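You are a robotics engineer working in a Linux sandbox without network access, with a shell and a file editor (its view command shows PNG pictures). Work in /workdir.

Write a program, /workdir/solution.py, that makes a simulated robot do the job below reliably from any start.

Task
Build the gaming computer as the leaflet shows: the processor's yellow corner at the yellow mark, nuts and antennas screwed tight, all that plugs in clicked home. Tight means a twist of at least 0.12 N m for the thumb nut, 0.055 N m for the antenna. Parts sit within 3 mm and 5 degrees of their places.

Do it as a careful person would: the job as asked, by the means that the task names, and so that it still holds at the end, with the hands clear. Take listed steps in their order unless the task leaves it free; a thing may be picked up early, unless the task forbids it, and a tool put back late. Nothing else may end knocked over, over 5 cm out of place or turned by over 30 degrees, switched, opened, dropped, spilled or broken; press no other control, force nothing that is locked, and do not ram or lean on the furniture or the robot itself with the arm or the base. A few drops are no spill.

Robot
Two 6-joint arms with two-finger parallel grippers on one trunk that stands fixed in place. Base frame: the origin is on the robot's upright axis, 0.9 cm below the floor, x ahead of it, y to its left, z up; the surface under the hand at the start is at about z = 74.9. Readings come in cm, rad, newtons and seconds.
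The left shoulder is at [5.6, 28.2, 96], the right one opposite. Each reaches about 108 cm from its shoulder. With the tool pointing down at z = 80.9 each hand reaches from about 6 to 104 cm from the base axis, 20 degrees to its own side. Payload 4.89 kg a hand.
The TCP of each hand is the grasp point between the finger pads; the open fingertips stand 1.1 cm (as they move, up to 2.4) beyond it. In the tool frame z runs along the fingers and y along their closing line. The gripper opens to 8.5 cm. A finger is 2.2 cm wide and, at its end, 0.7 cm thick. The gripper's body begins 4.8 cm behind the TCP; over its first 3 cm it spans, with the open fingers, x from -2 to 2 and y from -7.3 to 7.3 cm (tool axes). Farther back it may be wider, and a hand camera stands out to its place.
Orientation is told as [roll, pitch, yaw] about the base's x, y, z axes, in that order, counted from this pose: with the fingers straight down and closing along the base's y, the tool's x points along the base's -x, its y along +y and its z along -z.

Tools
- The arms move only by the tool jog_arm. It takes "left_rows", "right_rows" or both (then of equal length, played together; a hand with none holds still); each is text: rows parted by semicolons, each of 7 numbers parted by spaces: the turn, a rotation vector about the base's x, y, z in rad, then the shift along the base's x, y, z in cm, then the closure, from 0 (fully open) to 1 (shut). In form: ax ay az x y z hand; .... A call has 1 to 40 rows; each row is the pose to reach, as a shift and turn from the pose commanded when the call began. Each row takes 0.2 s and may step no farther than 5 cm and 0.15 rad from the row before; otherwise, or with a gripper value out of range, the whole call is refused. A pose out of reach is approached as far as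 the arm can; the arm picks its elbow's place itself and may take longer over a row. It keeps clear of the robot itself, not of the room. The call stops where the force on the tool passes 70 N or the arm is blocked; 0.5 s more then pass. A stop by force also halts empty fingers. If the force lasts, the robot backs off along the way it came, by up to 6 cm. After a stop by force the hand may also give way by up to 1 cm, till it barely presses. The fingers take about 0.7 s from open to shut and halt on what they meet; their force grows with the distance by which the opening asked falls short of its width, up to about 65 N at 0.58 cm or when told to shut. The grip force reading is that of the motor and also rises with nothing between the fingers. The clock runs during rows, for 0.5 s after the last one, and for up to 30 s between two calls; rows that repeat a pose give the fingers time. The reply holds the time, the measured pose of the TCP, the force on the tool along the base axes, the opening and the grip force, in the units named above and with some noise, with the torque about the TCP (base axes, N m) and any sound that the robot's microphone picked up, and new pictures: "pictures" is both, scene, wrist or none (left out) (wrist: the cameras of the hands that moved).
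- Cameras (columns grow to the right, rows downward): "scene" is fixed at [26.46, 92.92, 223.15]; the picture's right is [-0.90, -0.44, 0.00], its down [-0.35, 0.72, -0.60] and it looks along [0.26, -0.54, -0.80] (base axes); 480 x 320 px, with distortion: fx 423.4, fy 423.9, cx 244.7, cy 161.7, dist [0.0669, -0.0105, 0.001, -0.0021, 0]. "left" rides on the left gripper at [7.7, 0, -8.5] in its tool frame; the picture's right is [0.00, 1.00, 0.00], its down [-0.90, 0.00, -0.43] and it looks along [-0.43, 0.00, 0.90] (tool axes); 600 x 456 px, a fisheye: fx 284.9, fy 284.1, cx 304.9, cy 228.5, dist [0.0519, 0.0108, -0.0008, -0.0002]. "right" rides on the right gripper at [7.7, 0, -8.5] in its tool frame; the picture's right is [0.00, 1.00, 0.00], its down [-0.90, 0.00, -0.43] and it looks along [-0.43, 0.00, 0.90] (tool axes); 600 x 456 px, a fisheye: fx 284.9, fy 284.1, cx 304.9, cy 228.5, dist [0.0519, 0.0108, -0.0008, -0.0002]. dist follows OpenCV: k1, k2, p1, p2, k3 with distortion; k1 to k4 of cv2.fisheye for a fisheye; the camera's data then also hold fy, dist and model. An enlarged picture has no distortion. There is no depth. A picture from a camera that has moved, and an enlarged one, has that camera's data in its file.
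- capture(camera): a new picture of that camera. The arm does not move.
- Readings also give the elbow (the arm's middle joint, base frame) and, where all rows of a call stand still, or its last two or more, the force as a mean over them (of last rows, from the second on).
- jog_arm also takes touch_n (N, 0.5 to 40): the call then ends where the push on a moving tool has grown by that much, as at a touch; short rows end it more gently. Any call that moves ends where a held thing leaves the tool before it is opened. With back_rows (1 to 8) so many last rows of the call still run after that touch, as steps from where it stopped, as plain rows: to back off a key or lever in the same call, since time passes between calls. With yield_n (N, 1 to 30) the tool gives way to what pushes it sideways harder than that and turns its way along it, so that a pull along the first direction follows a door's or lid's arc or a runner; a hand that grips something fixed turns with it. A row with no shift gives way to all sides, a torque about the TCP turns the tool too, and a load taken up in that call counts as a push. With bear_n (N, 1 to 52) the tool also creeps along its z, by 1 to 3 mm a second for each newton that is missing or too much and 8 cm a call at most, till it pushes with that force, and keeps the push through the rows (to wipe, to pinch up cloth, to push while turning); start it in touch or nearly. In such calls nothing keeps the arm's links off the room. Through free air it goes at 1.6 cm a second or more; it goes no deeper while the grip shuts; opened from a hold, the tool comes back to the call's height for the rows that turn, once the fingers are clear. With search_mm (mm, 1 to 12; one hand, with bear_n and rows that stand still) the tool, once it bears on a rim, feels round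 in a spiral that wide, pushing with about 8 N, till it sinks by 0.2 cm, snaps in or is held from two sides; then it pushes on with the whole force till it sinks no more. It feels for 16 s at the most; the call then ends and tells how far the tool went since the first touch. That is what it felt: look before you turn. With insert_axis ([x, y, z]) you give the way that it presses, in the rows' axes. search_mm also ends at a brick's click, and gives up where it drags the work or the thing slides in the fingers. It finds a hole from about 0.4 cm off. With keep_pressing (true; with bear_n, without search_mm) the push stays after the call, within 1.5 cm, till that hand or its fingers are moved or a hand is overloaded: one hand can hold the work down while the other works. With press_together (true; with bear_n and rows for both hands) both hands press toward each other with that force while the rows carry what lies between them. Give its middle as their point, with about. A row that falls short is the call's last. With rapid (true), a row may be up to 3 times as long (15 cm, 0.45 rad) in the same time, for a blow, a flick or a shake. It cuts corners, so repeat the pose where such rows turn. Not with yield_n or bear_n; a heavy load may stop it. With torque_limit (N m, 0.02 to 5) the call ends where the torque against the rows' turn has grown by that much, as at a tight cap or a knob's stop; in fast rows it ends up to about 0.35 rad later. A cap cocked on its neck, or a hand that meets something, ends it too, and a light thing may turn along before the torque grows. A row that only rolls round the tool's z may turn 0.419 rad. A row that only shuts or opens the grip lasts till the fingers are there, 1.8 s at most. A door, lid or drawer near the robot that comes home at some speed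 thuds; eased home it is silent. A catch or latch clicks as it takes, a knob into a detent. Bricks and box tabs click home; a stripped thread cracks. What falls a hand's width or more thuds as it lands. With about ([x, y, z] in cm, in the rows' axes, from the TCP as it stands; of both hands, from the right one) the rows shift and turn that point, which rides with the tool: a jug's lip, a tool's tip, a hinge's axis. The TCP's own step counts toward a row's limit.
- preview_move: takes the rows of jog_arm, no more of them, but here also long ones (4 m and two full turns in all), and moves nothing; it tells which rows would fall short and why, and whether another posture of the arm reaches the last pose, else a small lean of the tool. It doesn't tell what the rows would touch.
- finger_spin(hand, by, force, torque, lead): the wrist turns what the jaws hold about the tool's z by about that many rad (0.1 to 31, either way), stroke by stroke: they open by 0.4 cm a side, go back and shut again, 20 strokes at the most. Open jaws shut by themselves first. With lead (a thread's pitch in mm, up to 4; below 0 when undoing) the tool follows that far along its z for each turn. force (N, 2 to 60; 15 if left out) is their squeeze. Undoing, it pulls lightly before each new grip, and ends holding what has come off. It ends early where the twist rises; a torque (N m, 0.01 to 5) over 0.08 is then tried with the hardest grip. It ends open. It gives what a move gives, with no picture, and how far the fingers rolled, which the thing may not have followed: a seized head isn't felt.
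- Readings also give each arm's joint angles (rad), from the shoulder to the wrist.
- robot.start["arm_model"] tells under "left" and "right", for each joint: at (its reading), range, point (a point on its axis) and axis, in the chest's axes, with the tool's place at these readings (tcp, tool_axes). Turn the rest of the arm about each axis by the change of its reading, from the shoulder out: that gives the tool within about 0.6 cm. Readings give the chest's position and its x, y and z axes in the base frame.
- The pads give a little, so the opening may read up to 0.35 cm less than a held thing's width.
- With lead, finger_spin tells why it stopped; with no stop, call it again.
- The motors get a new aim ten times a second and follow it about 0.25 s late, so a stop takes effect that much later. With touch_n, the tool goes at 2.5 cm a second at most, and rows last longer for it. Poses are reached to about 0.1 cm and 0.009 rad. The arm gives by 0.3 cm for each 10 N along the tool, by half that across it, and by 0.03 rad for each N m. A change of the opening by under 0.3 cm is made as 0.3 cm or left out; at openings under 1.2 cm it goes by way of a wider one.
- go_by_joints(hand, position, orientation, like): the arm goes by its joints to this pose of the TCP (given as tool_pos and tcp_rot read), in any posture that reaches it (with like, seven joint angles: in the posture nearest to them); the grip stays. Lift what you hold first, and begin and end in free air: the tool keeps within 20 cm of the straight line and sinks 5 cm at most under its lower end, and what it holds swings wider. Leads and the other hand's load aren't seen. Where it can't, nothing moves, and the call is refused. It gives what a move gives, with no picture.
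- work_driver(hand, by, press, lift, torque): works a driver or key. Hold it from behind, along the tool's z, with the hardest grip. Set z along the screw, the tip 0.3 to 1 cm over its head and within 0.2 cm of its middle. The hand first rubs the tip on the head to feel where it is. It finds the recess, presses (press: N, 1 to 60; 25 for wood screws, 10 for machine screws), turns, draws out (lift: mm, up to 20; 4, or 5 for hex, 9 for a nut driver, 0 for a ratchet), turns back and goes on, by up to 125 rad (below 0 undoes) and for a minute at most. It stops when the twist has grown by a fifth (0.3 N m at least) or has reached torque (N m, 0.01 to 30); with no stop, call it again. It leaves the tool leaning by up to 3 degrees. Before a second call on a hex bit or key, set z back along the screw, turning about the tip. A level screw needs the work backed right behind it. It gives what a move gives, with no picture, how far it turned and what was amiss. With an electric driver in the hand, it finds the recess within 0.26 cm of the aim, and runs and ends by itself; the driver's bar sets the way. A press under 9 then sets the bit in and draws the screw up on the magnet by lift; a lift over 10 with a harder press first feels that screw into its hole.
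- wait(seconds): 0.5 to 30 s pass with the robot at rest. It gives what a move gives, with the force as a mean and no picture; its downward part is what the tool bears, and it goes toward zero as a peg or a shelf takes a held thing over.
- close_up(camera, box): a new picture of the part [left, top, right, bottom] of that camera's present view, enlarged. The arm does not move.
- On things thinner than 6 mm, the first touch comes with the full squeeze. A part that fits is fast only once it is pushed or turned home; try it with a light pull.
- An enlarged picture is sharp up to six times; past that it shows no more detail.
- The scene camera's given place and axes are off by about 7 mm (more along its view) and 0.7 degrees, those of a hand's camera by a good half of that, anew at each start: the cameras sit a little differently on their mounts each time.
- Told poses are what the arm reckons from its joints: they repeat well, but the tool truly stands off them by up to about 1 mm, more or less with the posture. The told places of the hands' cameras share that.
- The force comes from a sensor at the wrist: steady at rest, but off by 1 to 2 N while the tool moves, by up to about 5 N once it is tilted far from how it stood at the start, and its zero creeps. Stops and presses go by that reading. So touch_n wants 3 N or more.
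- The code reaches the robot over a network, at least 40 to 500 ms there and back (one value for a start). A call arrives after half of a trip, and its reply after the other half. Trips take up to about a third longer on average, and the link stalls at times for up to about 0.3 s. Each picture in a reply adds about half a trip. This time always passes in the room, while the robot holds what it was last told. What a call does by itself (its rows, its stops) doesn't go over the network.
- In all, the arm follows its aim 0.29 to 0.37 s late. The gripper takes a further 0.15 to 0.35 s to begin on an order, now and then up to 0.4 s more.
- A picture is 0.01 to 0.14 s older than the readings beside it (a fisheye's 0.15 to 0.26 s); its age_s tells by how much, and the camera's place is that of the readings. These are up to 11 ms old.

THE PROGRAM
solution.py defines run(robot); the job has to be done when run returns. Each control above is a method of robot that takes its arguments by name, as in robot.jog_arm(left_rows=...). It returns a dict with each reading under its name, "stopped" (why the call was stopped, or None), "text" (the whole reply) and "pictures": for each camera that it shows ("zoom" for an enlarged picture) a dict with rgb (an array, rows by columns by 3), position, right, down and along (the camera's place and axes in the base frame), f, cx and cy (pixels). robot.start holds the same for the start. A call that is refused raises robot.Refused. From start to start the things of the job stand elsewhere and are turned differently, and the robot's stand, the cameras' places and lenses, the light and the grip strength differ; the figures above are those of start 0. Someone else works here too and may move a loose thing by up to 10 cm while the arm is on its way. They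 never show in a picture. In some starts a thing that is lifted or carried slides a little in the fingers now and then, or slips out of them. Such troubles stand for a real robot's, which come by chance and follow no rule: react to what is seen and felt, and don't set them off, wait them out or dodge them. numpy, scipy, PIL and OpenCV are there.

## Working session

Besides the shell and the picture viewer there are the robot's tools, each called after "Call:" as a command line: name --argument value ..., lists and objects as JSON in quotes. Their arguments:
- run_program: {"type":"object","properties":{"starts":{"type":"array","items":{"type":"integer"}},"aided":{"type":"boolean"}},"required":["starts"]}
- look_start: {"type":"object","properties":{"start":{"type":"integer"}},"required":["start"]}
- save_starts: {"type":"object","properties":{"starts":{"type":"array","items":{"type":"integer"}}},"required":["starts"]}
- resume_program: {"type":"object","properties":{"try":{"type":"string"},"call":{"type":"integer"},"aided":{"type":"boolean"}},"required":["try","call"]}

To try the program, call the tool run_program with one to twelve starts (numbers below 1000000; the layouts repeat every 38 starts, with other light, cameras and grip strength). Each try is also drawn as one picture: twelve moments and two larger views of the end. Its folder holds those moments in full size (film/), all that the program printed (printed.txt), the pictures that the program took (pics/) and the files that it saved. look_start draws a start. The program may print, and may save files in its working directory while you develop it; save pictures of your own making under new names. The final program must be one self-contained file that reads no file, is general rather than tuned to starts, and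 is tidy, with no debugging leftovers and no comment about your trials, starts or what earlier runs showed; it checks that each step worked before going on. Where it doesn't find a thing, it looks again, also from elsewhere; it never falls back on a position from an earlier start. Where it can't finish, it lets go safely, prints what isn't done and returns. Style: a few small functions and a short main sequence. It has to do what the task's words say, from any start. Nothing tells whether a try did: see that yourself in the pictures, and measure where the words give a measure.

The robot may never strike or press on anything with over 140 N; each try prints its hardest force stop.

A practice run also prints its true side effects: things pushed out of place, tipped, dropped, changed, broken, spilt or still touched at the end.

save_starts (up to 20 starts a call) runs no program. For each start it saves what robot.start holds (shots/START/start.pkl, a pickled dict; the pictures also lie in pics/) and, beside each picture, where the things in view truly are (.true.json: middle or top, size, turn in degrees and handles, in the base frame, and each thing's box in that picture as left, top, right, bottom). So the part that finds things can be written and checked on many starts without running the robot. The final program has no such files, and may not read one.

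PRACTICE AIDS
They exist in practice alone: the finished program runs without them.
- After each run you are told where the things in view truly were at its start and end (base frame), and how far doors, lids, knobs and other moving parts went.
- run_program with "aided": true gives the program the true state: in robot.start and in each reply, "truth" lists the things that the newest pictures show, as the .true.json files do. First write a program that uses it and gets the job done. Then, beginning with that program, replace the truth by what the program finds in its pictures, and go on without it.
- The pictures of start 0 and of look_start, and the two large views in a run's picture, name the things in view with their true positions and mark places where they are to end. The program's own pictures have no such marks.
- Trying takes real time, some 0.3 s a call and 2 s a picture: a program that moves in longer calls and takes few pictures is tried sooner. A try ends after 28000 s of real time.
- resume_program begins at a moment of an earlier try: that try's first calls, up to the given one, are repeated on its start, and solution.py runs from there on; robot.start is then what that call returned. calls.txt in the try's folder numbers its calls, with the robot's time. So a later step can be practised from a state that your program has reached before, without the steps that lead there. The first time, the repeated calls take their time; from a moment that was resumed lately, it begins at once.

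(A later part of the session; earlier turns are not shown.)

View /workdir/dev/m.png

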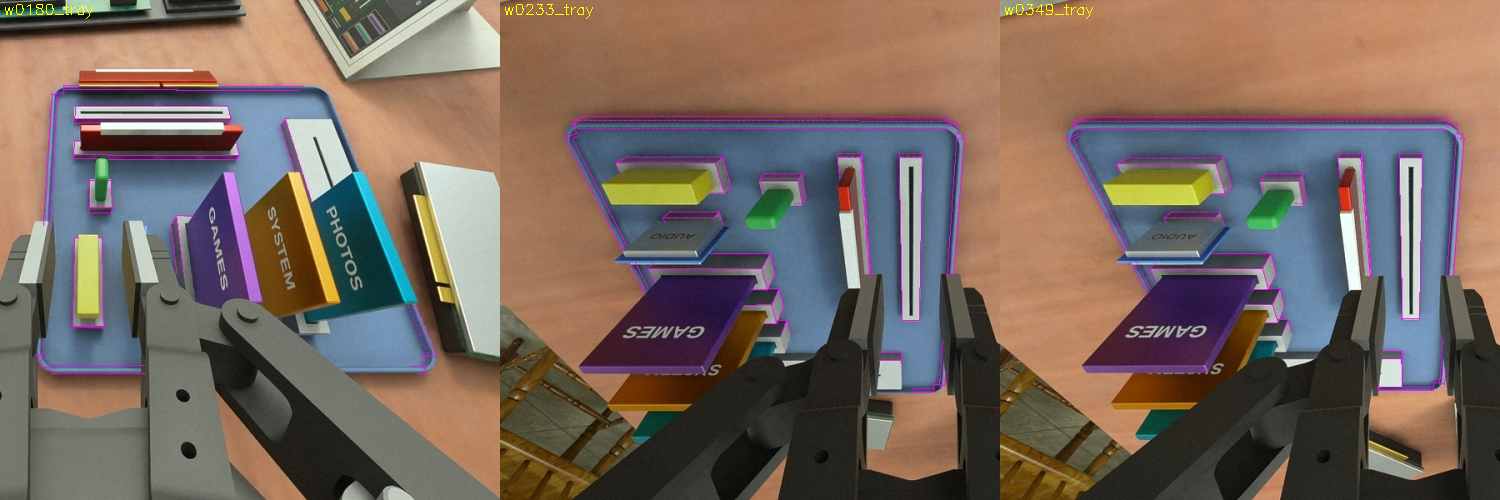

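```bash
cd /workdir && wc -l src/*.py && cat src/i_moves.py
```

```text
   139 src/a_geom.py
   248 src/b_shapes.py
   169 src/c_arm.py
    51 src/d_world.py
    99 src/e_plan.py
   230 src/f_vision.py
   117 src/g_bench.py
   143 src/h_survey.py
   252 src/h_track.py
   235 src/i_moves.py
   271 src/j_skills.py
    69 src/k_main.py
  2023 total
# ---------------------------------------------------------------------------------------------------- planning

@dataclass
class Move:
    """What an arm does next with a part: the grip that it takes, if any, a skill and where that leads."""
    cost: float
    arm: Arm
    grip: Grips
    skill: callable
    goal: tuple


def first_grips(bench, part, arm, grips):
    """The grips by which an arm can take a part where it is, or the one by which it holds it."""
    if part.holder in bench.arms:
        return replace(arm.grip, cost=np.float64(0))[None] if part.holder is arm else grips[:0]
    turns = part.turns if part.kind.torque else part.turns[:1]
    costs = grip_costs(arm, grips, part.pose @ turns, bench.obstacles(part)) + part.whim(len(grips))
    return cheapest(replace(grips, tool=turns[costs.argmin(0)] @ grips.tool), costs)


def seat_costs(bench, part, arm, grips):
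    """What the grips cost at the seat, for each turn in which the part fits; the leaflet's turn is preferred."""
    seats = pose(0.2 * Z) @ part.home @ part.turns
    costs = grip_costs(arm, grips, seats, bench.obstacles(part)) + np.where(grips.mounts, 0, np.inf)
    costs[1:] += 0 if part.kind.torque else 3
    return costs


def mountings(bench, part, starts):
    for arm, grips in starts.items():
        costs = seat_costs(bench, part, arm, grips)
        if np.isfinite(costs).any():
            turn, grip = np.unravel_index(costs.argmin(), costs.shape)
            yield Move(costs.min(), arm, grips[grip], mount, (part.turns[turn],))


def free_places(bench, part):
    """Poses in which a part could stand on the table or on the floor of a tray."""
    points = bench.scattered(2)
    points[:, 2] = bench.ground(points, part)
    points = points[points[:, 2] < bench.frame.pose[2, 3] + 0.6]
    places = pose(points) @ yawed(RANDOM.uniform(-np.pi, np.pi, len(points)))
    x, y, _ = part.size / 2 + 1
    return places[clearance(carry(places, box(-x, x, -y, y, 0.2, 12)[None]), bench.obstacles(part), 0.2) > 0.1][:150]


def relays(bench, part, starts, ends):
    """Setting a part down on its foot where it can be taken anew for mounting."""
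    foot = part.shape.solids[part.shape.solids[:, 0, 2].argmin()]
    places = free_places(bench, part)
    if len(places) and 2 * norm(foot[1:3]).min() > 0.12 * part.size[2]:
        obstacles = bench.obstacles(part)
        onward = np.hstack([grip_costs(arm, grips.some(60), places, obstacles) for arm, grips in ends.items()])
        for arm, grips in starts.items():
            grips = grips.some(60)
            costs = grip_costs(arm, grips, places, obstacles) + onward.min(1, initial=np.inf)[:, None] + 3
            if np.isfinite(costs).any():
                place, grip = np.unravel_index(costs.argmin(), costs.shape)
                yield Move(costs.min(), arm, grips[grip], set_down, (places[place],))


def passing_costs(givers, takers):
    """What it costs to pass a part from each giver's grip to each taker's; infinite where the hands would meet."""
    def swept(grips):
        return np.concatenate([carry(grips.tool @ pose(-back * Z), grips.hands()[:, 4:]) for back in (0, 5)], 1)

    if not len(givers) or not len(takers):
        return np.full((1, len(givers)), np.inf)
    hands = swept(givers)
    room = np.array([clearance(hands, hand, 3) for hand in swept(takers)])
    return np.where(room > 0.7, takers.cost[:, None] + givers.cost + 4 + 0.7 * (3 - room) ** 2, np.inf)


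def meeting(bench, part, giver, given, taken):
    """A pose of the part over the table at which both hands can hold it with ease; None if there is none."""
    arms, count = (giver, bench.other(giver)), 8000
    points = RANDOM.uniform([62, -20, 14], [86, 20, 28], (count, 3)) + bench.frame.pose[2, 3] * Z
    places = pose(points, Rotation.random(count, RANDOM).as_rotvec()) @ pose(-part.middle)
    strain = 0.02 * points[:, 2] + 0.2 * np.maximum(7 - bench.inland(points), 0)
    for arm, grip in zip(arms, (given, taken)):
        strain += (arm.posture(places @ grip.tool)[:, 3:] - [0.6, 0, 0]) ** 2 @ [1, 1.5, 0.08]
        strain[arm.spare(places @ grip.tool) < 5] = np.inf
    places = places[np.argsort(strain)[:min(np.isfinite(strain).sum(), 80)]]
    for place in places:
        a, b = (arm.solids(place @ grip.tool @ pose([0 * Z, -7 * Z]), gripper(grip.width + SLACK))
                for arm, grip in zip(arms, (given, taken)))
        links = np.minimum(clearance(a[:, -7:], b[0], 4), clearance(b[:, -7:], a[0], 4))
        if links.min() >= 4 and clearance(np.concatenate([a, b]), bench.obstacles(part), 3).min() >= 3:
            return place
    return None


def handovers(bench, part, starts, ends):
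    """Passing a part to the other hand, which mounts it or passes it back."""
    takers = {arm: grips.some(40) for arm, grips in ends.items()}
    for _ in range(3):
        for arm, grips in starts.items():
            givers, taken = grips.some(60), takers[bench.other(arm)]
            costs = passing_costs(givers, taken)
            for index in np.argsort(costs, axis=None)[:min(np.isfinite(costs).sum(), 4)]:
                taker, giver = np.unravel_index(index, costs.shape)
                place = meeting(bench, part, arm, givers[giver], taken[taker])
                if place is not None:
                    yield Move(costs[taker, giver], arm, givers[giver], hand_over, (taken[taker], place))
                    break
        between = grips_of(part).some(120)
        takers = {arm: cheapest(between, passing_costs(between, takers[bench.other(arm)].some(12))).some(30)
                  for arm in bench.arms}


def slides(part, place):
    """How a part that rests at a place would slide under pushes at its rim: its poses, and the fingertips' points."""
    middle, points = apply(place, part.middle), corners(carry(place, part.shape.solids))
    outline = points[ConvexHull(points[:, :2]).vertices]
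    outline[:, 2] = middle[2] = max(middle[2] + 0.1, points[:, 2].max() - 2)
    spread_squared, shares = dot(outline - middle, outline - middle).max() * 0.9, np.linspace(0, 1, 7)[:, None]
    for start, end in zip(outline, np.roll(outline, -1, 0)):
        inward, length = unit(np.cross(Z, end - start)), norm(end - start)
        contacts = np.linspace(0.8, length - 0.8, int(length / 3) + 2) if length > 2.5 else ()
        for along, slant, distance in itertools.product(contacts, (-0.3, 0, 0.3), (1, 2.2, 3.5)):
            contact, force = start + along * unit(end - start), apply(yawed(slant), inward)
            rate = np.cross(contact - middle, force)[2] / spread_squared + 1e-6
            motion = about(middle + np.cross(Z, force) / rate, shares * np.r_[0 * Z, rate * distance * Z])
            tips = carry(motion, np.array([[contact - 0.8 * inward]]))[:, 0, 0]
            yield motion @ place, np.vstack([contact - 2.2 * inward, tips])


def reach_left(arms, grips, places):
    """How much reach the best of the grips leaves at each place."""
    tools = (places[:, None] @ grips.tool).reshape(-1, 4, 4)
    return np.max([arm.spare(pose(3 * Z) @ tools).reshape(len(places), -1).max(1) for arm in arms], 0)


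def slides_freely(bench, thing, places, *but):
    room = clearance(carry(places[::3], thing.shape.solids), bench.obstacles(thing, *but)[1:], 0.4)
    return room[1:].min() > min(room[0], 0.2) - 0.15 and bench.inland(apply(places[-1], thing.middle), 30) > 2


def pushes(bench, part, places, tips):
    """The move that pushes a part through these poses, if there is room and reach for it."""
    obstacles = bench.obstacles(part)
    for arm in bench.arms if slides_freely(bench, part, places) else ():
        grips = pokes()[(arm.spare(pose(tips[0] + 3 * Z) @ pokes().tool) > 0)]
        grips = cheapest(grips, grip_costs(arm, grips, pose(tips[-1:]), obstacles))
        beside = np.concatenate([obstacles, carry(places[0], part.shape.solids)])
        grips = cheapest(grips, grip_costs(arm, grips, pose(tips[:1]), beside))
        grips = cheapest(grips, grip_costs(arm, grips, pose(tips[4:5]), obstacles))
        if len(grips):
            return [Move(0, arm, None, shove, (0, pose(tips) @ grips.tool[grips.cost.argmin()], places[-1]))]
    return []


def swivels(bench, part, place):
    """Pinching a part that rests at a place askew, with jaws that come wide open, and turning it toward the arm."""
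    grips = grips_of(part)[from_above(place @ grips_of(part).tool)]
    obstacles = np.concatenate([bench.obstacles(part), carry(place, part.shape.solids)])
    for arm, angle in itertools.product(bench.arms, (0.05, -0.05, 0.18, -0.18, 0.3, -0.3, 0.42, -0.42)):
        places = about((place @ grips.tool)[:, :3, 3], np.r_[0 * Z, angle * Z]) @ place
        wide = replace(grips, tool=places @ grips.tool, width=np.minimum(grips.width + 9 * abs(angle), WIDEST - 0.2))
        costs = grip_costs(arm, wide, np.eye(4)[None], obstacles)[0] + 30 * angle ** 2 + 8 * abs(angle) / grips.bite
        if np.isfinite(costs).any():
            grip, steps = wide[costs.argmin()], np.arange(0, abs(angle) + 0.3, 0.08)
            motion = about(grip.tool[:3, 3], np.outer(steps, np.r_[0 * Z, np.sign(angle) * Z]))
            free = np.isfinite(grip_costs(arm, grip[None], motion, bench.obstacles(part)))
            motion = motion[:np.append(free, False).argmin()]
            if len(motion) > 3 and slides_freely(bench, part, motion @ place):
                opening = min(grip.width + SLACK, WIDEST)
                yield Move(costs.min(), arm, None, shove, (opening, motion @ grip.tool, motion[-1] @ place))


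def shoves(bench, part):
    """The first of a few shoves along the table after which a hand can take the part, or else comes nearest to it."""
    grips = grips_of(part)[from_above(part.pose @ grips_of(part).tool)]
    steep = grips[(part.pose @ grips.tool)[:, 2, 2] > -0.75].some(300)
    beam, best = [(part.pose, None)], np.inf
    for depth in range(6):
        for place, first in beam:
            for swivel in swivels(bench, part, place):
                best = min(best, swivel.cost + depth)
                yield replace(first or swivel, cost=swivel.cost + depth)
        tries = [(places, tips, first) for place, first in beam for places, tips in slides(part, place)]
        if best < depth + 6 or not tries or not len(steep):
            return
        gains, beam = reach_left(bench.arms, steep, np.array([places[-1] for places, _, _ in tries])), []
        for places, tips, first in (tries[index] for index in np.argsort(-gains)):
            if len(beam) < 10 and all(np.dot(gap(places[-1], other), (1, 7)) > 1.5 for other, _ in beam):
                beam += [(places[-1], first or move) for move in pushes(bench, part, places, tips)]
        yield from (replace(first, cost=30 - depth) for _, first in beam[:1])


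def drags(bench, tray, shift):
    """Pulling a tray along the table by one of its empty stands."""
    grips = Grips.of(row for stand in tray.shape.solids[5:]
                     for row in side_grips(stand, norm(stand[1:3]).argmin(), Z, 0.55, 0, True))
    places = pose(np.linspace(0 * Z, shift, 7)) @ tray.pose
    for arm in bench.arms if slides_freely(bench, tray, places, *bench.parts) else ():
        costs = grip_costs(arm, grips, places[::3], bench.obstacles(tray)).max(0)
        if np.isfinite(costs).any():
            grip = grips[costs.argmin()]
            yield Move(10 + costs.min() / 10, arm, None, drag, (tray, grip.width + SLACK, places @ grip.tool, places[-1]))


def ways_to_free(bench, part):
    """Shoving a part that no hand can take, or pulling the tray beside it away."""
    yield from shoves(bench, part)
    for tray, angle in itertools.product(bench.trays, (0, 0.5, -0.5)):
        away = apply(yawed(angle), tray.centre - part.centre) * [1, 1, 0]
        if 12 < norm(away) < 30 and norm(tray.aside) < 7:
            yield from (replace(move, cost=move.cost + abs(angle)) for move in drags(bench, tray, 4.5 * unit(away)))


def ways_back(bench, tray):
    """Pulling a tray back to its place, or as near to it as there is room."""
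    for share, angle in itertools.product((1, 0.75, 0.5), (0, 0.3, -0.3)):
        moves = drags(bench, tray, apply(yawed(angle), -share * tray.aside))
        yield from (replace(move, cost=move.cost + 5 * (abs(angle) - share)) for move in moves)


def ways_to_seat(bench, part):
    """The first moves of the ways to bring a part into its seat, as far as it pays to look for them."""
    grips = grips_of(part)
    mounting = grips[grips.mounts]
    moves = list(mountings(bench, part, {arm: first_grips(bench, part, arm, mounting) for arm in bench.arms}))
    if not any(move.cost < 7 for move in moves):
        starts = {arm: first_grips(bench, part, arm, grips) for arm in bench.arms}
        ends = {arm: cheapest(mounting, seat_costs(bench, part, arm, mounting)) for arm in bench.arms}
        moves += relays(bench, part, starts, ends)
        if not any(move.cost < 9 for move in moves):
            moves += handovers(bench, part, starts, ends)
        if not moves and part.holder not in bench.arms and sum(map(len, starts.values())) < 40:
            moves += ways_to_free(bench, part)
    return moves
```

```bash
cd /workdir && cat src/j_skills.py src/k_main.py
```

```text
# ------------------------------------------------------------------------------------------------------ skills

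def hover(bench, arm, tool):
    """Goes to where the hand and its load are clear of all that may stand under a pose."""
    bench.park(bench.other(arm))
    low = corners(carry(tool @ arm.hold, arm.load.shape.solids) if arm.load else carry(tool, gripper(arm.opening)))
    bench.travel(arm, arm.above(tool, max(bench.frame.pose[2, 3] + 12 - low[:, 2].min(), 7)))


def approach(bench, arm, part, grip):
    """Looks at a part twice on the way to just above a grip."""
    arm.opening = grip.width + SLACK
    hover(bench, arm, part.pose @ grip.tool)
    tilt = 0.002 if part.holder else 0.02
    far = bench.look(arm, corners(part.solids), 2)
    watch(bench, [far], part, [0.2, 0.2, 0.03, tilt, tilt, 0.02])
    tool = part.pose @ grip.tool
    up = unit(Z - tool[:3, 1] * tool[2, 1])
    depth = corners(part.solids)[:, 2].max() - corners(carry(tool, gripper(arm.opening)[:4]))[:, 2].min()
    bench.travel(arm, arm.above(pose(depth * up) @ tool, 2))
    near = bench.look(arm, corners(part.solids))
    watch(bench, [near], part, [0.06, 0.06, 0.04, tilt, tilt, 0.01])
    check_way(bench, [far, near], part)
    arm.line(pose((depth + 0.4) * up) @ part.pose @ grip.tool)


def enter(arm, part, grip):
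    """Goes from just outside a grip into it; where the bite is small, until the fingertips touch."""
    goal, shallow = part.pose @ grip.tool, grip.bite < 0.5
    arm.line(goal @ pose(0.2 * shallow * Z), step=0.1 if shallow else 0.4, touch_n=4)
    if gap(arm.tool, goal)[0] > 0.3:
        raise Trouble("the fingers met something on the way to it")


def close_on(arm, part, grip):
    enter(arm, part, grip)
    arm.jaws(grip.width - 0.25 if grip.bite < 0.5 else 0)
    if not arm.holds(grip):
        arm.jaws(max(grip.width, arm.width) + SLACK)
        raise Trouble("the jaws did not get it")
    part.holder, arm.load, arm.grip, arm.hold = arm, part, grip, inv(arm.tool) @ part.pose
    arm.hold[1, 3] -= apply(arm.hold, grip.tool[:3, 3])[1]


def lift(arm, part, grip):
    try:
        close_on(arm, part, grip)
    finally:
        arm.shift(3 * Z, step=0.6)


def set_down(bench, arm, part, place):
    hover(bench, arm, place @ inv(arm.hold))
    watch_load(bench, arm)
    bench.travel(arm, pose(Z) @ place @ inv(arm.hold))
    arm.shift(-1.3 * Z, step=0.1, touch_n=4)
    if (part.pose - place)[2, 3] > 0.35:
        arm.shift(2 * Z)
        raise Trouble("something lies where it was to be set down")
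    arm.let_go(None)
    arm.shift(3 * Z, step=0.8)


def lay_down(bench, arm):
    """Lowers the held part onto the freest spot, however it lies in the fingers, and lets go."""
    points = bench.scattered(6)
    tools = pose(points + 20 * Z) @ DOWN
    room = clearance(carry(pose(points), box(-1, 1, -1, 1, 0, 12)[None]), bench.obstacles(arm.load, *bench.trays)[1:], 15)
    bench.park(bench.other(arm))
    bench.travel(arm, tools[(room * (arm.spare(tools) > 0)).argmax()])
    arm.shift(-20 * Z, step=0.6, touch_n=4)
    arm.let_go(None)
    arm.shift(8 * Z, step=0.8)


def hand_over(bench, giver, part, grip, place):
    taker = bench.other(giver)
    taker.opening = grip.width + SLACK
    bench.park(taker)
    bench.travel(giver, place @ inv(giver.hold))
    watch_load(bench, giver)
    bench.travel(taker, part.pose @ grip.tool @ pose(-7 * Z))
    watch(bench, [bench.look(taker, corners(part.solids))], part, [0.15, 0.15, 0.15, 0.01, 0.01, 0.01])
    outside = part.pose @ grip.tool @ pose(-6 * Z)
    taker.line(outside)
    try:
        close_on(taker, part, grip)
    except Trouble:
        taker.line(outside)
        raise
    giver.let_go(taker)
    giver.line(giver.aim @ pose(-7 * Z), step=1)


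def shove(bench, arm, thing, opening, tools, place):
    """Slides a thing to a place: with the shut fingertips, or pinched between jaws that come open."""
    arm.opening, planned = opening, thing.pose
    hover(bench, arm, tools[0])
    watch(bench, [bench.look(arm, corners(thing.solids), 2)], thing, [0.2, 0.2, 0, 0, 0, 0.02], least=0.35)
    tools = thing.pose @ inv(planned) @ tools
    bench.travel(arm, arm.above(tools[0], 3))
    if arm.line(tools[0], step=0.4, touch_n=4) and gap(arm.tool, tools[0])[0] > 0.25:
        arm.line(arm.above(arm.aim, 4))
        raise Trouble("the fingers met something on the way to it")
    arm.jaws(0)
    if not arm.jog(tools[1:], touch_n=15):
        bench.move(thing, place)
    went = (arm.tool - tools[0])[:3, 3] * [1, 1, 0]
    arm.jaws(opening)
    arm.shift(-0.6 * unit(went) * (opening == 0))
    arm.line(arm.above(arm.aim, 4))
    thing.holder, thing.lost, thing.aside = None, True, thing.aside + went


def drag(bench, arm, part, tray, *how):
    """Pulls a tray away from a part, which may go along if it leans on it, or back to its place."""
    part.lost = not part.fast
    shove(bench, arm, tray, *how)


def line_up(bench, arm, part, turn):
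    """Brings the held part just over the mouth of its seat; a little aside, if it keeps missing that."""
    def over(height):
        return pose((part.kind.mouth + height) * Z) @ part.home @ turn @ inv(arm.hold)

    hover(bench, arm, over(0))
    watch_frame(bench, arm, 0.25)
    seen = watch_load(bench, arm)
    bench.travel(arm, arm.above(over(0), 1.5))
    view = bench.look(arm, corners(part.solids), 2.5)
    watch_frame(bench, arm, 0.06, view)
    if part.base is not bench.frame:
        watch(bench, [view], part.base, [0.07, 0.07, 0, 0, 0, 0.005], least=0)
    score, place = in_grip(bench, arm, view, part.pose, 0.05)
    if score < min(seen - 0.25, 0.4):
        raise Trouble("it has slid in the fingers")
    bench.move(part, place if score > 0.45 else part.pose)
    arm.line(over(0.8), rest=2)
    arm.aim = arm.tool
    arm.line(pose(0.15 * (part.tries > 1) * unit(RANDOM.normal(size=3) * [1, 1, 0])) @ over(0.4))


def push_in(arm, part):
    """Pushes the held part into its seat, and home if the grip bears that; tells whether it may be let go.

    A tall part that hasn't clicked may stand beside its seat and would topple, so it is given a second try."""
    clicks, kind, light = arm.clicks, part.kind, max(5 + arm.force[2], 3)
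    arm.press(light)
    if arm.clicks == clicks and part.offset[1] > kind.mouth - 0.3:
        arm.press(light, circling=0.42 if part.tries else 0.28)
    if arm.clicks == clicks:
        arm.press(22 if kind.clicks else 9)
    height = part.offset[1]
    for force in (37, 52) if kind.clicks and height < kind.rests + 0.15 else ():
        if arm.clicks == clicks and force < 1.3 * arm.squeeze and part.offset[1] > -0.15:
            arm.press(force)
    arm.ease_off()
    doubtful = kind.clicks and part.size[2] > 3 and not part.tries
    return arm.clicks > clicks or height < kind.rests + min(0.03 * part.tries, 0.12) and not doubtful


def mount(bench, arm, part, turn):
    """Puts the held part into its seat."""
    line_up(bench, arm, part, turn)
    clicks, went_in = arm.clicks, push_in(arm, part)
    part.tries += 1
    if not went_in:
        arm.shift(2.5 * Z, step=0.6)
        raise Trouble("it does not go into its seat")
    arm.let_go(bench.frame)
    part.pose, part.fast = part.home @ turn, part.kind.clicks and arm.clicks > clicks
    inspect(bench, arm, part)


def inspect(bench, arm, part):
    """Lifts the hand off a part and, unless that has clicked home, sees whether it is in its seat."""
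    depth = corners(part.solids)[:, 2].max() - corners(arm.body[:4])[:, 2].min()
    arm.shift((max(depth, 0) + 0.6) * Z, step=0.8)
    arm.line(arm.above(arm.aim, 1.5))
    if part.fast and part.kind.clicks:
        return
    view = bench.look(arm, corners(part.solids), 3)
    watch_frame(bench, arm, 0.2, view)
    seat = part.pose
    watch(bench, [view], part, [0.08, 0.08, 0.2, 0.025, 0.025, 0.015])
    if not part.seated:
        raise Trouble("it does not sit right")
    part.pose = seat
    check_way(bench, [view], part)
    if not part.kind.clicks and not part.kind.torque:
        part.fast = True


def press_home(bench, part):
    """Presses on a part in its seat with the shut fingertips; unless it clicks, it is left to be mounted anew."""
    def top():
        return part.home @ pose(part.size[2] * Z)

    costs = {arm: grip_costs(arm, pokes(), top()[None], bench.obstacles(part))[0] for arm in bench.arms}
    arm = min(costs, key=lambda each: costs[each].min())
    if np.isinf(costs[arm].min()):
        raise Trouble("no finger reaches its top")
    tool, clicks, arm.opening = pokes().tool[costs[arm].argmin()], arm.clicks, 0
    hover(bench, arm, top() @ tool)
    watch_frame(bench, arm, 0.2)
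    bench.travel(arm, pose(Z) @ top() @ tool)
    for force in (20, 36, 52):
        if arm.clicks == clicks:
            arm.press(force)
    if arm.clicks == clicks:
        arm.shift(-0.35 * Z, step=0.05, rest=4)
    arm.ease_off()
    part.fast = arm.clicks > clicks
    inspect(bench, arm, part)
    if not part.fast:
        part.holder = None


def widest_sweep(bench, part):
    """The arm, the first grip and the angle of the best clockwise stroke about a part on its stud."""
    grips, options = grips_of(part)[grips_of(part).mounts], []
    for arm in bench.arms:
        costs = worst = grip_costs(arm, grips, part.pose @ part.turns, bench.obstacles(part))
        for steps in range(1, 14):
            worst = np.maximum(worst, np.roll(costs, steps, 0))
            turn, grip = np.unravel_index(worst.argmin(), worst.shape)
            first = replace(grips[grip], tool=part.turns[turn] @ grips.tool[grip])
            options.append((worst.min() + 25 / steps, arm, first, steps * 2 * np.pi / len(part.turns)))
    cost, *sweep = min(options, key=lambda option: option[0])
    if np.isinf(cost):
        raise Trouble("no hand has the room to turn it")
    return sweep


def stroke(arm, part, grip, tools, squeeze):
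    """Turns a part through one stroke and goes back with open jaws; returns the twist with which it held."""
    limit, axis = 1.6 * part.kind.torque + 0.07, part.pose[:3, 3]
    arm.jaws(grip.width - squeeze)
    if not arm.holds(grip):
        raise Trouble("the jaws did not get it")
    stopped = arm.jog(pose(-0.08 * Z) @ np.array([*tools[1:], tools[-1], tools[-1]]), torque_limit=limit)
    held, reached = arm.twist(axis), gap(tools, arm.tool)[1].argmin()
    arm.jaws(grip.width + SLACK)
    held -= arm.twist(axis)
    arm.jog([*tools[reached::-1], tools[0]])
    return limit if "torque" in str(stopped) else held


def screw_tight(bench, part):
    """Turns a part on its stud until it holds against two strokes in a row."""
    part.pose = pose(0.15 * Z) @ part.home
    arm, grip, sweep = widest_sweep(bench, part)
    arm.opening, squeeze, twists, enough = grip.width + SLACK, 0.33, [0], 1.3 * part.kind.torque + 0.03
    hover(bench, arm, part.pose @ grip.tool)
    watch_frame(bench, arm, 0.25)
    bench.travel(arm, pose((grip.bite + 0.8) * Z) @ part.pose @ grip.tool)
    tools = part.pose @ yawed(np.linspace(0, -sweep, int(sweep / 0.12) + 2)) @ grip.tool
    try:
        enter(arm, part, grip)
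        while min(twists[-2:]) < enough:
            if len(twists) * sweep > 90:
                raise Trouble("it does not get tight")
            twists.append(stroke(arm, part, grip, tools, squeeze))
            slips = twists[-1] < enough and (max(twists) > 0.05 or len(twists) * sweep > 60)
            squeeze += 0.08 * slips
        part.fast = True
    finally:
        arm.opening = grip.width + SLACK
        inspect(bench, arm, part)


# --------------------------------------------------------------------------------------------------------- job

def perform(bench, part, moves):
    """Carries out the cheapest of these moves."""
    move = min(moves, key=lambda each: each.cost + part.whim(), default=None)
    if move is None:
        raise Trouble("no way to move it was found")
    if move.grip is not None and part.holder is not move.arm:
        approach(bench, move.arm, part, move.grip)
        lift(move.arm, part, move.grip)
    move.skill(bench, move.arm, part, *move.goal)


def advance(bench, part):
    """Takes a part one move nearer to being fast in its seat, and then puts back what had to make room."""
    lost = [holder for holder in (bench.frame, *bench.trays) if holder.lost]
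    if lost:
        refind(bench, lost[0])
    elif part.fast:
        perform(bench, part, ways_back(bench, bench.displaced()))
    elif part.lost and part.holder in bench.arms:
        lay_down(bench, part.holder)
    elif part.lost:
        locate(bench, part)
    elif part.holder is bench.frame and part.kind.torque:
        screw_tight(bench, part)
    elif part.holder is bench.frame and part.kind.clicks:
        press_home(bench, part)
    else:
        perform(bench, part, ways_to_seat(bench, part))


def install(bench, part):
    patience, fumbles = 70, 0
    while patience >= 0 and (not part.fast or bench.displaced()):
        try:
            advance(bench, part)
            patience -= 1
        except (Trouble, bench.robot.Refused) as trouble:
            print(f"Trying the {part.name} again: {trouble}")
            fumbles = fumbles + 1 if part.holder in bench.arms else 0
            part.lost = not part.fast and not 0 < fumbles < 5
            part.setbacks += 1
            patience -= getattr(trouble, "cost", 4)
    if not part.fast:
        raise Trouble(f"the {part.name} could not be mounted")


def clear_hands(bench):
    for arm in bench.arms:
        try:
            if arm.load:
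                lay_down(bench, arm)
            bench.park(arm)
        except (Trouble, bench.robot.Refused) as trouble:
            print(f"Clearing the {arm.side} hand: {trouble}")


def run(robot):
    bench = Bench(robot)
    try:
        look_around(bench)
        for part in bench.parts:
            install(bench, part)
        print("The computer is built" + (", but a tray is not back in its place." if bench.displaced() else "."))
    except (Trouble, robot.Refused) as trouble:
        mounted = [part.name for part in bench.parts if part.fast]
        print(f"Stopped: {trouble}. Not done:", ", ".join(step[0] for step in STEPS if step[0] not in mounted))
    clear_hands(bench)
```

```bash
cd /workdir && cat src/a_geom.py src/c_arm.py src/d_world.py src/e_plan.py
```

```text
"""Builds the gaming computer of the leaflet with two arms and their hand cameras.

Every thing is a model of boxes and rods. The hand cameras fit these models to their pictures, a planner picks
an arm and a grip that is free of collisions at both ends, and each part is checked once it is in its seat.
Lengths are in cm, angles in rad; poses are 4 x 4 matrices in the base frame.
"""
import functools
import itertools
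from dataclasses import dataclass, replace

import cv2
import numpy as np
from scipy.optimize import least_squares
from scipy.spatial import ConvexHull
from scipy.spatial.transform import Rotation

X, Y, Z = np.eye(3)
DOWN = np.diag([-1.0, 1, -1, 1])
NOTHING = np.zeros((0, 4, 3))
RANDOM = np.random.default_rng(0)


class Trouble(Exception):
    """A step did not work. cost: how much of the patience for a part that uses up."""

    def __init__(self, reason, cost=4):
        super().__init__(reason)
        self.cost = cost


# ---------------------------------------------------------------------------------------------------- geometry

def pose(shift=(0, 0, 0), turn=(0, 0, 0)):
    """Poses from shifts and rotation vectors."""
    shift, turn = np.broadcast_arrays(np.asarray(shift, float), np.asarray(turn, float))
    T = np.tile(np.eye(4), shift.shape[:-1] + (1, 1))
    T[..., :3, :3] = Rotation.from_rotvec(turn.reshape(-1, 3).copy()).as_matrix().reshape(shift.shape + (3,))
    T[..., :3, 3] = shift
    return T


def from_axes(x, y, z, origin=(0, 0, 0)):
    u, _, v = np.linalg.svd(np.c_[x, y, z])
    T = np.eye(4)
    T[:3, :3], T[:3, 3] = u @ v, origin
    return T


def yawed(angles):
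    return pose(turn=np.multiply.outer(angles, Z))


def scaling(factor):
    return np.diag([factor, factor, factor, 1.0])


def inv(T):
    return np.linalg.inv(T)


def apply(T, points):
    return np.asarray(points, float) @ T[:3, :3].T + T[:3, 3]


def carry(T, rows):
    """Moves items that consist of a point followed by vectors, by one pose or by many."""
    *sets, count, each, _ = rows.shape
    moved = rows.reshape(*sets, count * each, 3) @ np.swapaxes(T[..., :3, :3], -1, -2).copy()
    moved = moved.reshape(*moved.shape[:-2], count, each, 3)
    moved[..., 0, :] += T[..., None, :3, 3]
    return moved


def about(point, change):
    """The motion that shifts by change[:3] and turns by change[3:] about a point."""
    return pose(point + change[..., :3], change[..., 3:6]) @ pose(-point)


def rotvec(T):
    return Rotation.from_matrix(T[..., :3, :3]).as_rotvec()


def norm(v):
    return np.sqrt(dot(v, v))


def dot(a, b):
    return np.einsum("...i,...i", a, b)


def unit(v):
    return v / (norm(v)[..., None] + 1e-12)


def gap(A, B):
    """How far apart two poses are: the distance and the angle."""
    return norm(A[..., :3, 3] - B[..., :3, 3]), norm(rotvec(inv(A) @ B))


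def corners(solids):
    signs = np.array([(1, *s) for s in itertools.product((-1, 1), repeat=3)])
    return (signs @ solids).reshape(solids.shape[:-3] + (-1, 3))


def clearance(movers, obstacles, enough=1.5):
    """For each set of boxes in movers, its distance from the obstacle boxes (a box: its middle and half axes)."""
    result = np.full(len(movers), float(enough))
    axes, halves = unit(obstacles[:, 1:]), norm(obstacles[:, 1:])
    for first in range(0, len(movers), 200):
        chunk = movers[first:first + 200]
        local = np.tensordot(chunk[:, :, 0], axes, (2, 2)) - dot(obstacles[:, :1], axes)
        rough = norm(np.maximum(abs(local) - halves, 0)) - norm(norm(chunk[:, :, 1:]))[..., None]
        i, j, n = np.nonzero(rough < enough)
        spans, apart = np.concatenate([chunk[i, j, 1:], obstacles[n, 1:]], 1), chunk[i, j, :1] - obstacles[n, :1]
        near = separation(unit(spans), spans, apart) < enough
        i, spans, apart = i[near], spans[near], apart[near]
        crossed = np.cross(spans[:, :3, None], spans[:, None, 3:]).reshape(-1, 9, 3) + 1e-6 * X
        np.minimum.at(result, first + i, separation(unit(np.concatenate([spans, crossed], 1)), spans, apart))
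    return result


def separation(directions, spans, apart):
    return (abs(dot(directions, apart)) - abs(directions @ np.swapaxes(spans, 1, 2)).sum(2)).max(1)


def hidden(points, eye, solids):
    """Which points lie behind one of the boxes, seen from the eye."""
    if not len(points):
        return np.zeros(0, bool)
    sight, offset = unit(points.mean(0) - eye), solids[:, 0] - eye
    solids = solids[norm(np.cross(offset, sight)) < norm(norm(solids[:, 1:])) + norm(np.ptp(points, axis=0))]
    halves = norm(solids[:, 1:])
    axes = unit(solids[:, 1:]) / np.maximum(halves - 0.02, 0.01)[..., None]
    start = np.tensordot(points, axes, (1, 2)) - dot(solids[:, :1], axes)
    way = dot(eye - solids[:, :1], axes) - start + 1e-9
    enter, leave = ((-np.sign(way) - start) / way).max(2), ((np.sign(way) - start) / way).min(2)
    return ((enter < leave) & (leave > 0) & (leave < 1) & (enter < 0.9)).any(1)


# -------------------------------------------------------------------------------------------------------- arms

UPPER_ARM, FOREARM, SIDE_STEP, WRIST, HAND = 42.5, 39.2, 13.4, 10.0, 24.2
STRETCH, WIDEST, SLACK, DRIFT = UPPER_ARM + FOREARM - 0.6, 8.5, 0.7, 0.007


def camera_pose(picture):
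    return from_axes(picture["right"], picture["down"], picture["along"], picture["position"])


def in_reach(postures):
    """These postures, drawn in as far as the arm's length asks."""
    postures = np.array(postures)
    postures[..., 1] = np.clip(postures[..., 1], 22, np.sqrt(STRETCH ** 2 - postures[..., 2] ** 2))
    return postures


class Arm:
    """One arm. Its posture is told by six numbers: the azimuth of the arm's plane, the wrist's radius and height
    in that plane, and the wrist's pitch, swing and roll."""

    def __init__(self, robot, side):
        self.robot, self.side, self.sign = robot, side, 1 if side == "left" else -1
        self.base = np.array([6, 42 * self.sign, 96.0])
        self.load = self.hold = self.grip = None
        self.clicks = self.push = 0
        self.read(robot.start)
        self.aim, self.opening = self.tool, WIDEST
        self.mount, self.lens = inv(self.tool) @ camera_pose(robot.start["pictures"][side]), np.eye(4)

    def read(self, reply):
        turn = Rotation.from_euler("xyz", reply[self.side + "_tcp_rot"]).as_rotvec()
        self.tool = pose(reply[self.side + "_tool_pos"], turn) @ DOWN
        self.width, self.squeeze = reply[self.side + "_gripper_width"], reply[self.side + "_finger_force"]
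        self.force, self.torque = np.array([reply[self.side + "_force"], reply[self.side + "_wrist_torque"]])
        self.clicks += "snap" in str(reply.get("heard"))
        if self.load:
            self.load.pose = self.tool @ self.hold
            if not self.holds(self.grip):
                self.load.pose = pose(-60 * Z) @ self.load.pose  # out of the way until it is found
                self.load.holder = self.load = None
                self.aim = self.tool
                raise Trouble("it slipped out of the fingers")
        return reply

    def holds(self, grip):
        return self.squeeze > 5 and max(grip.width - 0.6, 0.3) < self.width < grip.width + 0.4

    def twist(self, point):
        """The torque on the tool about the upright through a point."""
        return (self.torque + np.cross(self.tool[:3, 3] - point, self.force) / 100)[2]

    def posture(self, tool):
        wrist = tool[..., :3, 3] - HAND * tool[..., :3, 2] - self.base
        radius = np.sqrt(np.maximum(dot(wrist[..., :2], wrist[..., :2]) - SIDE_STEP ** 2, 1))
        azimuth = np.arctan2(wrist[..., 1], wrist[..., 0]) + self.sign * np.arctan2(SIDE_STEP, radius)
        local = pose(turn=-azimuth[..., None] * Z) @ tool @ DOWN
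        dip, swing, roll = Rotation.from_matrix(local[..., :3, :3]).as_euler("YXZ").T
        return np.stack([azimuth, radius - WRIST * np.cos(dip), wrist[..., 2] + WRIST * np.sin(dip), -dip, swing, roll], -1)

    def wrist_pose(self, posture, pitch):
        azimuth, radius, height = posture.T[:3, ..., None]
        place = radius * X - self.sign * SIDE_STEP * Y + height * Z
        return pose(self.base, azimuth * Z) @ pose(place, -pitch[..., None] * Y)

    def tool_at(self, posture):
        swing, roll = posture.T[4:, ..., None]
        wrist = self.wrist_pose(posture, posture[..., 3])
        return wrist @ pose(WRIST * X, swing * X) @ pose(-HAND * Z, roll * Z) @ DOWN

    def above(self, tool, height):
        return self.tool_at(in_reach(self.posture(pose(height * Z) @ tool)))

    def links(self, posture):
        """The poses of the upper arm, at the shoulder, and of the forearm, at the wrist."""
        span = np.clip(norm(posture[..., 1:3]), 5, STRETCH)
        slope = np.arctan2(posture[..., 2], posture[..., 1])
        up, down = (np.arccos((a ** 2 + span ** 2 - b ** 2) / (2 * a * span))
                    for a, b in ((UPPER_ARM, FOREARM), (FOREARM, UPPER_ARM)))
        return self.wrist_pose(posture * [1, 0, 0, 0, 0, 0], slope + up), self.wrist_pose(posture, slope - down)

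    def spare(self, tool):
        """How much reach is left at these poses; below zero where a joint would be beyond its range or the
        camera would meet the forearm."""
        posture = self.posture(tool)
        _, radius, height, pitch, swing, roll = posture.T
        camera = (inv(self.links(posture)[1]) @ tool @ self.mount)[..., :3, 3] - self.sign * SIDE_STEP * Y
        allowed = (abs(roll) < 2.97) & (abs(swing) < 1.15) & (pitch > -1) & (pitch < 1.8) & (radius > 20)
        allowed &= norm(camera - np.minimum(camera, 0) * X) > 11
        return np.where(allowed, STRETCH - np.hypot(radius, height), -9)

    def solids(self, tools, hand=None):
        """The boxes of the hand and the arm at each of these poses."""
        posture, s = self.posture(tools), self.sign
        wrist = np.array([box(-5.8, 7, -4, 4, -4, 4), box(-4, 4, 4 * s, 18.5 * s, -4, 4)])
        forearm = np.array([box(-FOREARM, 6, 8.5 * s, 18 * s, -4.4, 4.4), box(-4.4, 4.4, 6 * s, 20 * s, -6, 6)])
        upper_arm = np.array([box(0, 37, -5.5, 5.5, -5.5, 5.5), box(36, UPPER_ARM + 6, -8 * s, 18 * s, -6, 6)])
        return np.concatenate([carry(tools, gripper(self.width) if hand is None else hand),
                               carry(self.wrist_pose(posture, posture[:, 3]), wrist),
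                               *map(carry, self.links(posture), (upper_arm, forearm))], 1)

    @property
    def body(self):
        return self.solids(self.tool[None])[0]

    @property
    def pads(self):
        return self.tool @ pose((fingertip(self.width) - 1) * Z)

    def jog(self, tools, **options):
        """Plays these poses as rows, in as many calls as it takes or until a call is stopped; returns why, if so."""
        for first in range(0, len(tools), 40):
            chunk = np.array(tools[first:first + 40])
            rows = np.c_[rotvec(chunk @ inv(self.aim)), chunk[:, :3, 3] - self.aim[:3, 3],
                         np.full(len(chunk), 1 - self.opening / WIDEST)]
            text = ";".join(" ".join(f"{number:.5f}" for number in row) for row in rows)
            reply = self.read(self.robot.jog_arm(**{self.side + "_rows": text}, **options))
            distance, angle = gap(self.tool, chunk[-1])
            if reply["stopped"] or distance > 0.8 or angle > 0.06:
                self.aim = self.tool
                return reply["stopped"] or "it fell short"
            self.aim = chunk[-1]
        return None

    def line(self, goal, step=2.0, rest=1, **options):
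        """Moves the tool straight to a pose."""
        distance, angle = gap(self.aim, goal)
        count = int(max(distance / step, angle / 0.1)) + 1
        change = np.r_[goal[:3, 3] - self.aim[:3, 3], rotvec(goal @ inv(self.aim))]
        shares = np.minimum(np.arange(1, count + rest + 1) / count, 1)
        return self.jog(about(self.aim[:3, 3], np.outer(shares, change)) @ self.aim, **options)

    def shift(self, by, **options):
        return self.line(pose(by) @ self.aim, **options)

    def jaws(self, opening):
        self.opening = float(np.clip(opening, 0, WIDEST))
        return self.jog([self.aim] * 2)

    def press(self, force, circling=0):
        """Bears down with a force, standing still or in circles of so many cm that help a part off a rim.
        A push bends the arm outward, so the tool is drawn in to match."""
        draw = DRIFT * (force - self.push) * yawed(self.posture(self.aim)[0])[:3, 0]
        phase = np.linspace(0, 8 * np.pi, 36 if circling else 6)[:, None]
        circle = np.c_[np.cos(phase) * X + np.sin(phase) * Y, np.sin(1.5 * phase) * Z / 16]
        change = circling * np.sin(phase / 8) * circle - np.minimum(phase / 12, 1) * np.r_[draw, 0 * Z]
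        self.jog(about(self.aim[:3, 3], change) @ self.aim, bear_n=force, insert_axis=[0, 0, -1])
        self.aim, self.push = self.tool, force

    def ease_off(self):
        """Ends a press, which has led the commanded pose far beyond the true one."""
        self.press(1.5)

    def let_go(self, holder):
        self.load.holder, self.load = holder, None
        self.jaws(self.width + SLACK)

    def path(self, postures):
        """The tool's poses along straight lines between postures, at most one row apart."""
        tools = []
        for start, end in zip(postures, postures[1:]):
            probe = self.tool_at(np.linspace(start, end, 13))
            distance, angle = gap(probe[:-1], probe[1:])
            count = int(12 * max(distance.max() / 4.4, angle.max() / 0.135)) + 1
            shares = np.r_[np.arange(count) + 0.5, count] / count
            tools += list(self.tool_at(start + np.outer(shares, end - start)))
        return np.array(tools)


# ------------------------------------------------------------------------------------------------------ things

class Thing:
    """Anything on the table. aside: how far the robot has pulled it from its place."""

    def __init__(self, name, shape, scale, place):
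        self.name, self.shape, self.scale, self.pose = name, shape.moved(scaling(scale)), scale, place
        self.size = np.ptp(corners(self.shape.solids), axis=0)
        self.middle = corners(self.shape.solids).min(0) + self.size / 2
        self.holder, self.lost, self.aside = None, False, np.zeros(3)

    @property
    def centre(self):
        return apply(self.pose, self.middle)

    @property
    def solids(self):
        return carry(self.pose, self.shape.solids)


class Part(Thing):
    """A thing to be mounted. holder: the tray, arm or frame that has it now. base: what its seat is on."""

    def __init__(self, name, kind, holder, nest, base, seat):
        super().__init__(name, kind.shape, holder.scale, holder.pose @ pose(np.multiply(nest, holder.scale)))
        self.kind, self.holder, self.base, self.seat = kind, holder, base, pose(np.multiply(seat, holder.scale))
        self.turns = yawed(np.arange(kind.turns) * 2 * np.pi / kind.turns)
        self.flip = about(self.middle, np.r_[0, 0, 0, kind.mistaken] * np.pi)
        self.lost, self.strayed, self.fast = kind is GRAPHICS_CARD, False, False
        self.tries = self.setbacks = 0

    def whim(self, count=None):
        """Random extra costs, so that a plan that keeps failing gives way to another."""
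        return 1.5 * np.clip(self.setbacks - 1, 0, 4) * RANDOM.random(count)

    @property
    def home(self):
        return self.base.pose @ self.seat

    @property
    def offset(self):
        """How far it is from its seat: sideways, upward and in angle."""
        local = inv(self.home) @ self.pose
        angle = np.arccos(min(local[2, 2], 1)) if self.kind.torque else gap(local, self.turns)[1].min()
        return norm(local[:2, 3]), local[2, 3], angle

    @property
    def seated(self):
        return np.all(np.less(self.offset, (0.27, self.kind.rests + 0.15, 0.05 if self.size[2] < 2 else 0.09)))


# ------------------------------------------------------------------------------------------------------- grips

TILTS = np.radians(np.arange(-67.5, 68, 7.5))


@dataclass
class Grips:
    """Ways to hold a part: the tool's pose in the part's axes, the width between the jaws, how deep they take it,
    what the grip costs, and whether the part can be mounted so."""
    tool: np.ndarray
    width: np.ndarray
    bite: np.ndarray
    cost: np.ndarray
    mounts: np.ndarray

    @classmethod
    def of(cls, rows):
        return cls(*map(np.array, zip(*rows)))

    def __getitem__(self, which):
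        return Grips(*(values[which] for values in vars(self).values()))

    def __len__(self):
        return len(self.cost)

    def some(self, count):
        """A mixed choice that favours the cheap ones."""
        return self[np.argsort(self.cost + 8 * RANDOM.random(len(self)))[:count]]

    def hands(self):
        """The boxes of the pads once they are shut, and of the hand as it comes with the jaws a little open."""
        made = {w: np.concatenate([gripper(w + 0.2)[:4], gripper(w + SLACK)]) for w in set(self.width)}
        return np.array([made[w] for w in self.width])


def side_grips(solid, axis, out, bite, extra, mounts):
    """Grips that close along an axis of a box and come in over one of its sides."""
    half, closing = norm(solid[1:]), np.eye(3)[axis]
    sideways, width = np.cross(closing, out), 2 * half[axis]
    room = max(half @ abs(sideways) - 1.2, 0)
    count = int(room / 1.4 + 0.3)
    for offset, tilt, sign in itertools.product(np.arange(-count, count + 1) * room / max(count, 1), TILTS, (1, -1)):
        along = np.sin(tilt) * sideways - np.cos(tilt) * out
        height = half @ abs(out) - bite + 0.5 + 0.6 * (np.cos(tilt) + abs(np.sin(tilt)))
        origin = solid[0] + offset * sideways + height * out + (1.1 - fingertip(width)) * along
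        cost = (3 * tilt ** 2 + 1.2 * abs(tilt) / max(bite, 0.3) + 0.25 * offset ** 2) * (1 if mounts else 0.15)
        tool = from_axes(np.cross(sign * closing, along), sign * closing, along, origin)
        yield tool, width, bite, cost + extra, mounts and abs(tilt) < 1.1


@functools.lru_cache(None)
def grips_of(part):
    mounting = {(index, axis): (bite * part.scale, cost) for index, axis, bite, cost in part.kind.grips}
    rows, boxes = [], enumerate(part.shape.solids[:2])
    for (index, solid), axis, out in itertools.product(boxes, range(3), (X, Y, Z, -X, -Y, -Z)):
        size = 2 * norm(solid[1:])
        if out[2] > 0 and (index, axis) in mounting:
            rows += side_grips(solid, axis, out, *mounting[index, axis], True)
        elif out[axis] == 0 and 0.4 < size[axis] < WIDEST - SLACK:
            for bite in {np.clip(size @ abs(out) - 0.25, 0.35, most) for most in (1.0, 2.0)}:
                rows += side_grips(solid, axis, out, bite, 1 / bite + 0.5 / np.delete(size, axis).min(), False)
    grips = Grips.of(rows)
    return grips[clearance(carry(grips.tool, grips.hands()), part.shape.cores, 0.1) > -0.02]


@functools.lru_cache(None)
def pokes():
    """The shut fingertips with their lowest point at the origin, turned and tilted in every way."""
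    return Grips.of((turn @ tool, *rest) for tool, *rest in side_grips(box(0, 0, 0, 0, 1, 1), 0, Z, 1, 0, True)
                    for turn in yawed(np.arange(12) * np.pi / 12))


def from_above(tools):
    return (tools[..., 2, 2] < -0.3) & (abs(tools[..., 2, 1]) < 0.72)


def grip_costs(arm, grips, places, obstacles):
    """What each grip costs with the part at each of these places; infinite where it can't be."""
    hands, costs = grips.hands(), np.full((len(places), len(grips)), np.inf)
    tools = places[:, None] @ grips.tool
    place, grip = np.nonzero(from_above(tools))
    if len(grip):
        tools = tools[place, grip]
        spare = np.minimum(arm.spare(tools), arm.spare(pose(3 * Z) @ tools))
        place, grip, tools, spare = (values[spare > 0] for values in (place, grip, tools, spare))
    if len(grip):
        solids = arm.solids(tools, hands[grip])
        room = np.minimum(clearance(solids[:, :10], obstacles, 0.6), clearance(solids[:, 10:], obstacles, 0.9) - 0.2)
        roll = np.maximum(abs(arm.posture(tools)[:, 5]) - 1.5, 0)
        cost = grips.cost[grip] + 0.15 * np.maximum(3 - spare, 0) ** 2 + 6 * (0.6 - room) ** 3 + 0.1 * roll ** 2
        costs[place, grip] = np.where(room > 0.08, cost, np.inf)
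    return costs


def cheapest(grips, costs):
    """The grips that can be at one of the places, each at its lowest cost."""
    return replace(grips, cost=costs.min(0))[np.isfinite(costs.min(0))]
```

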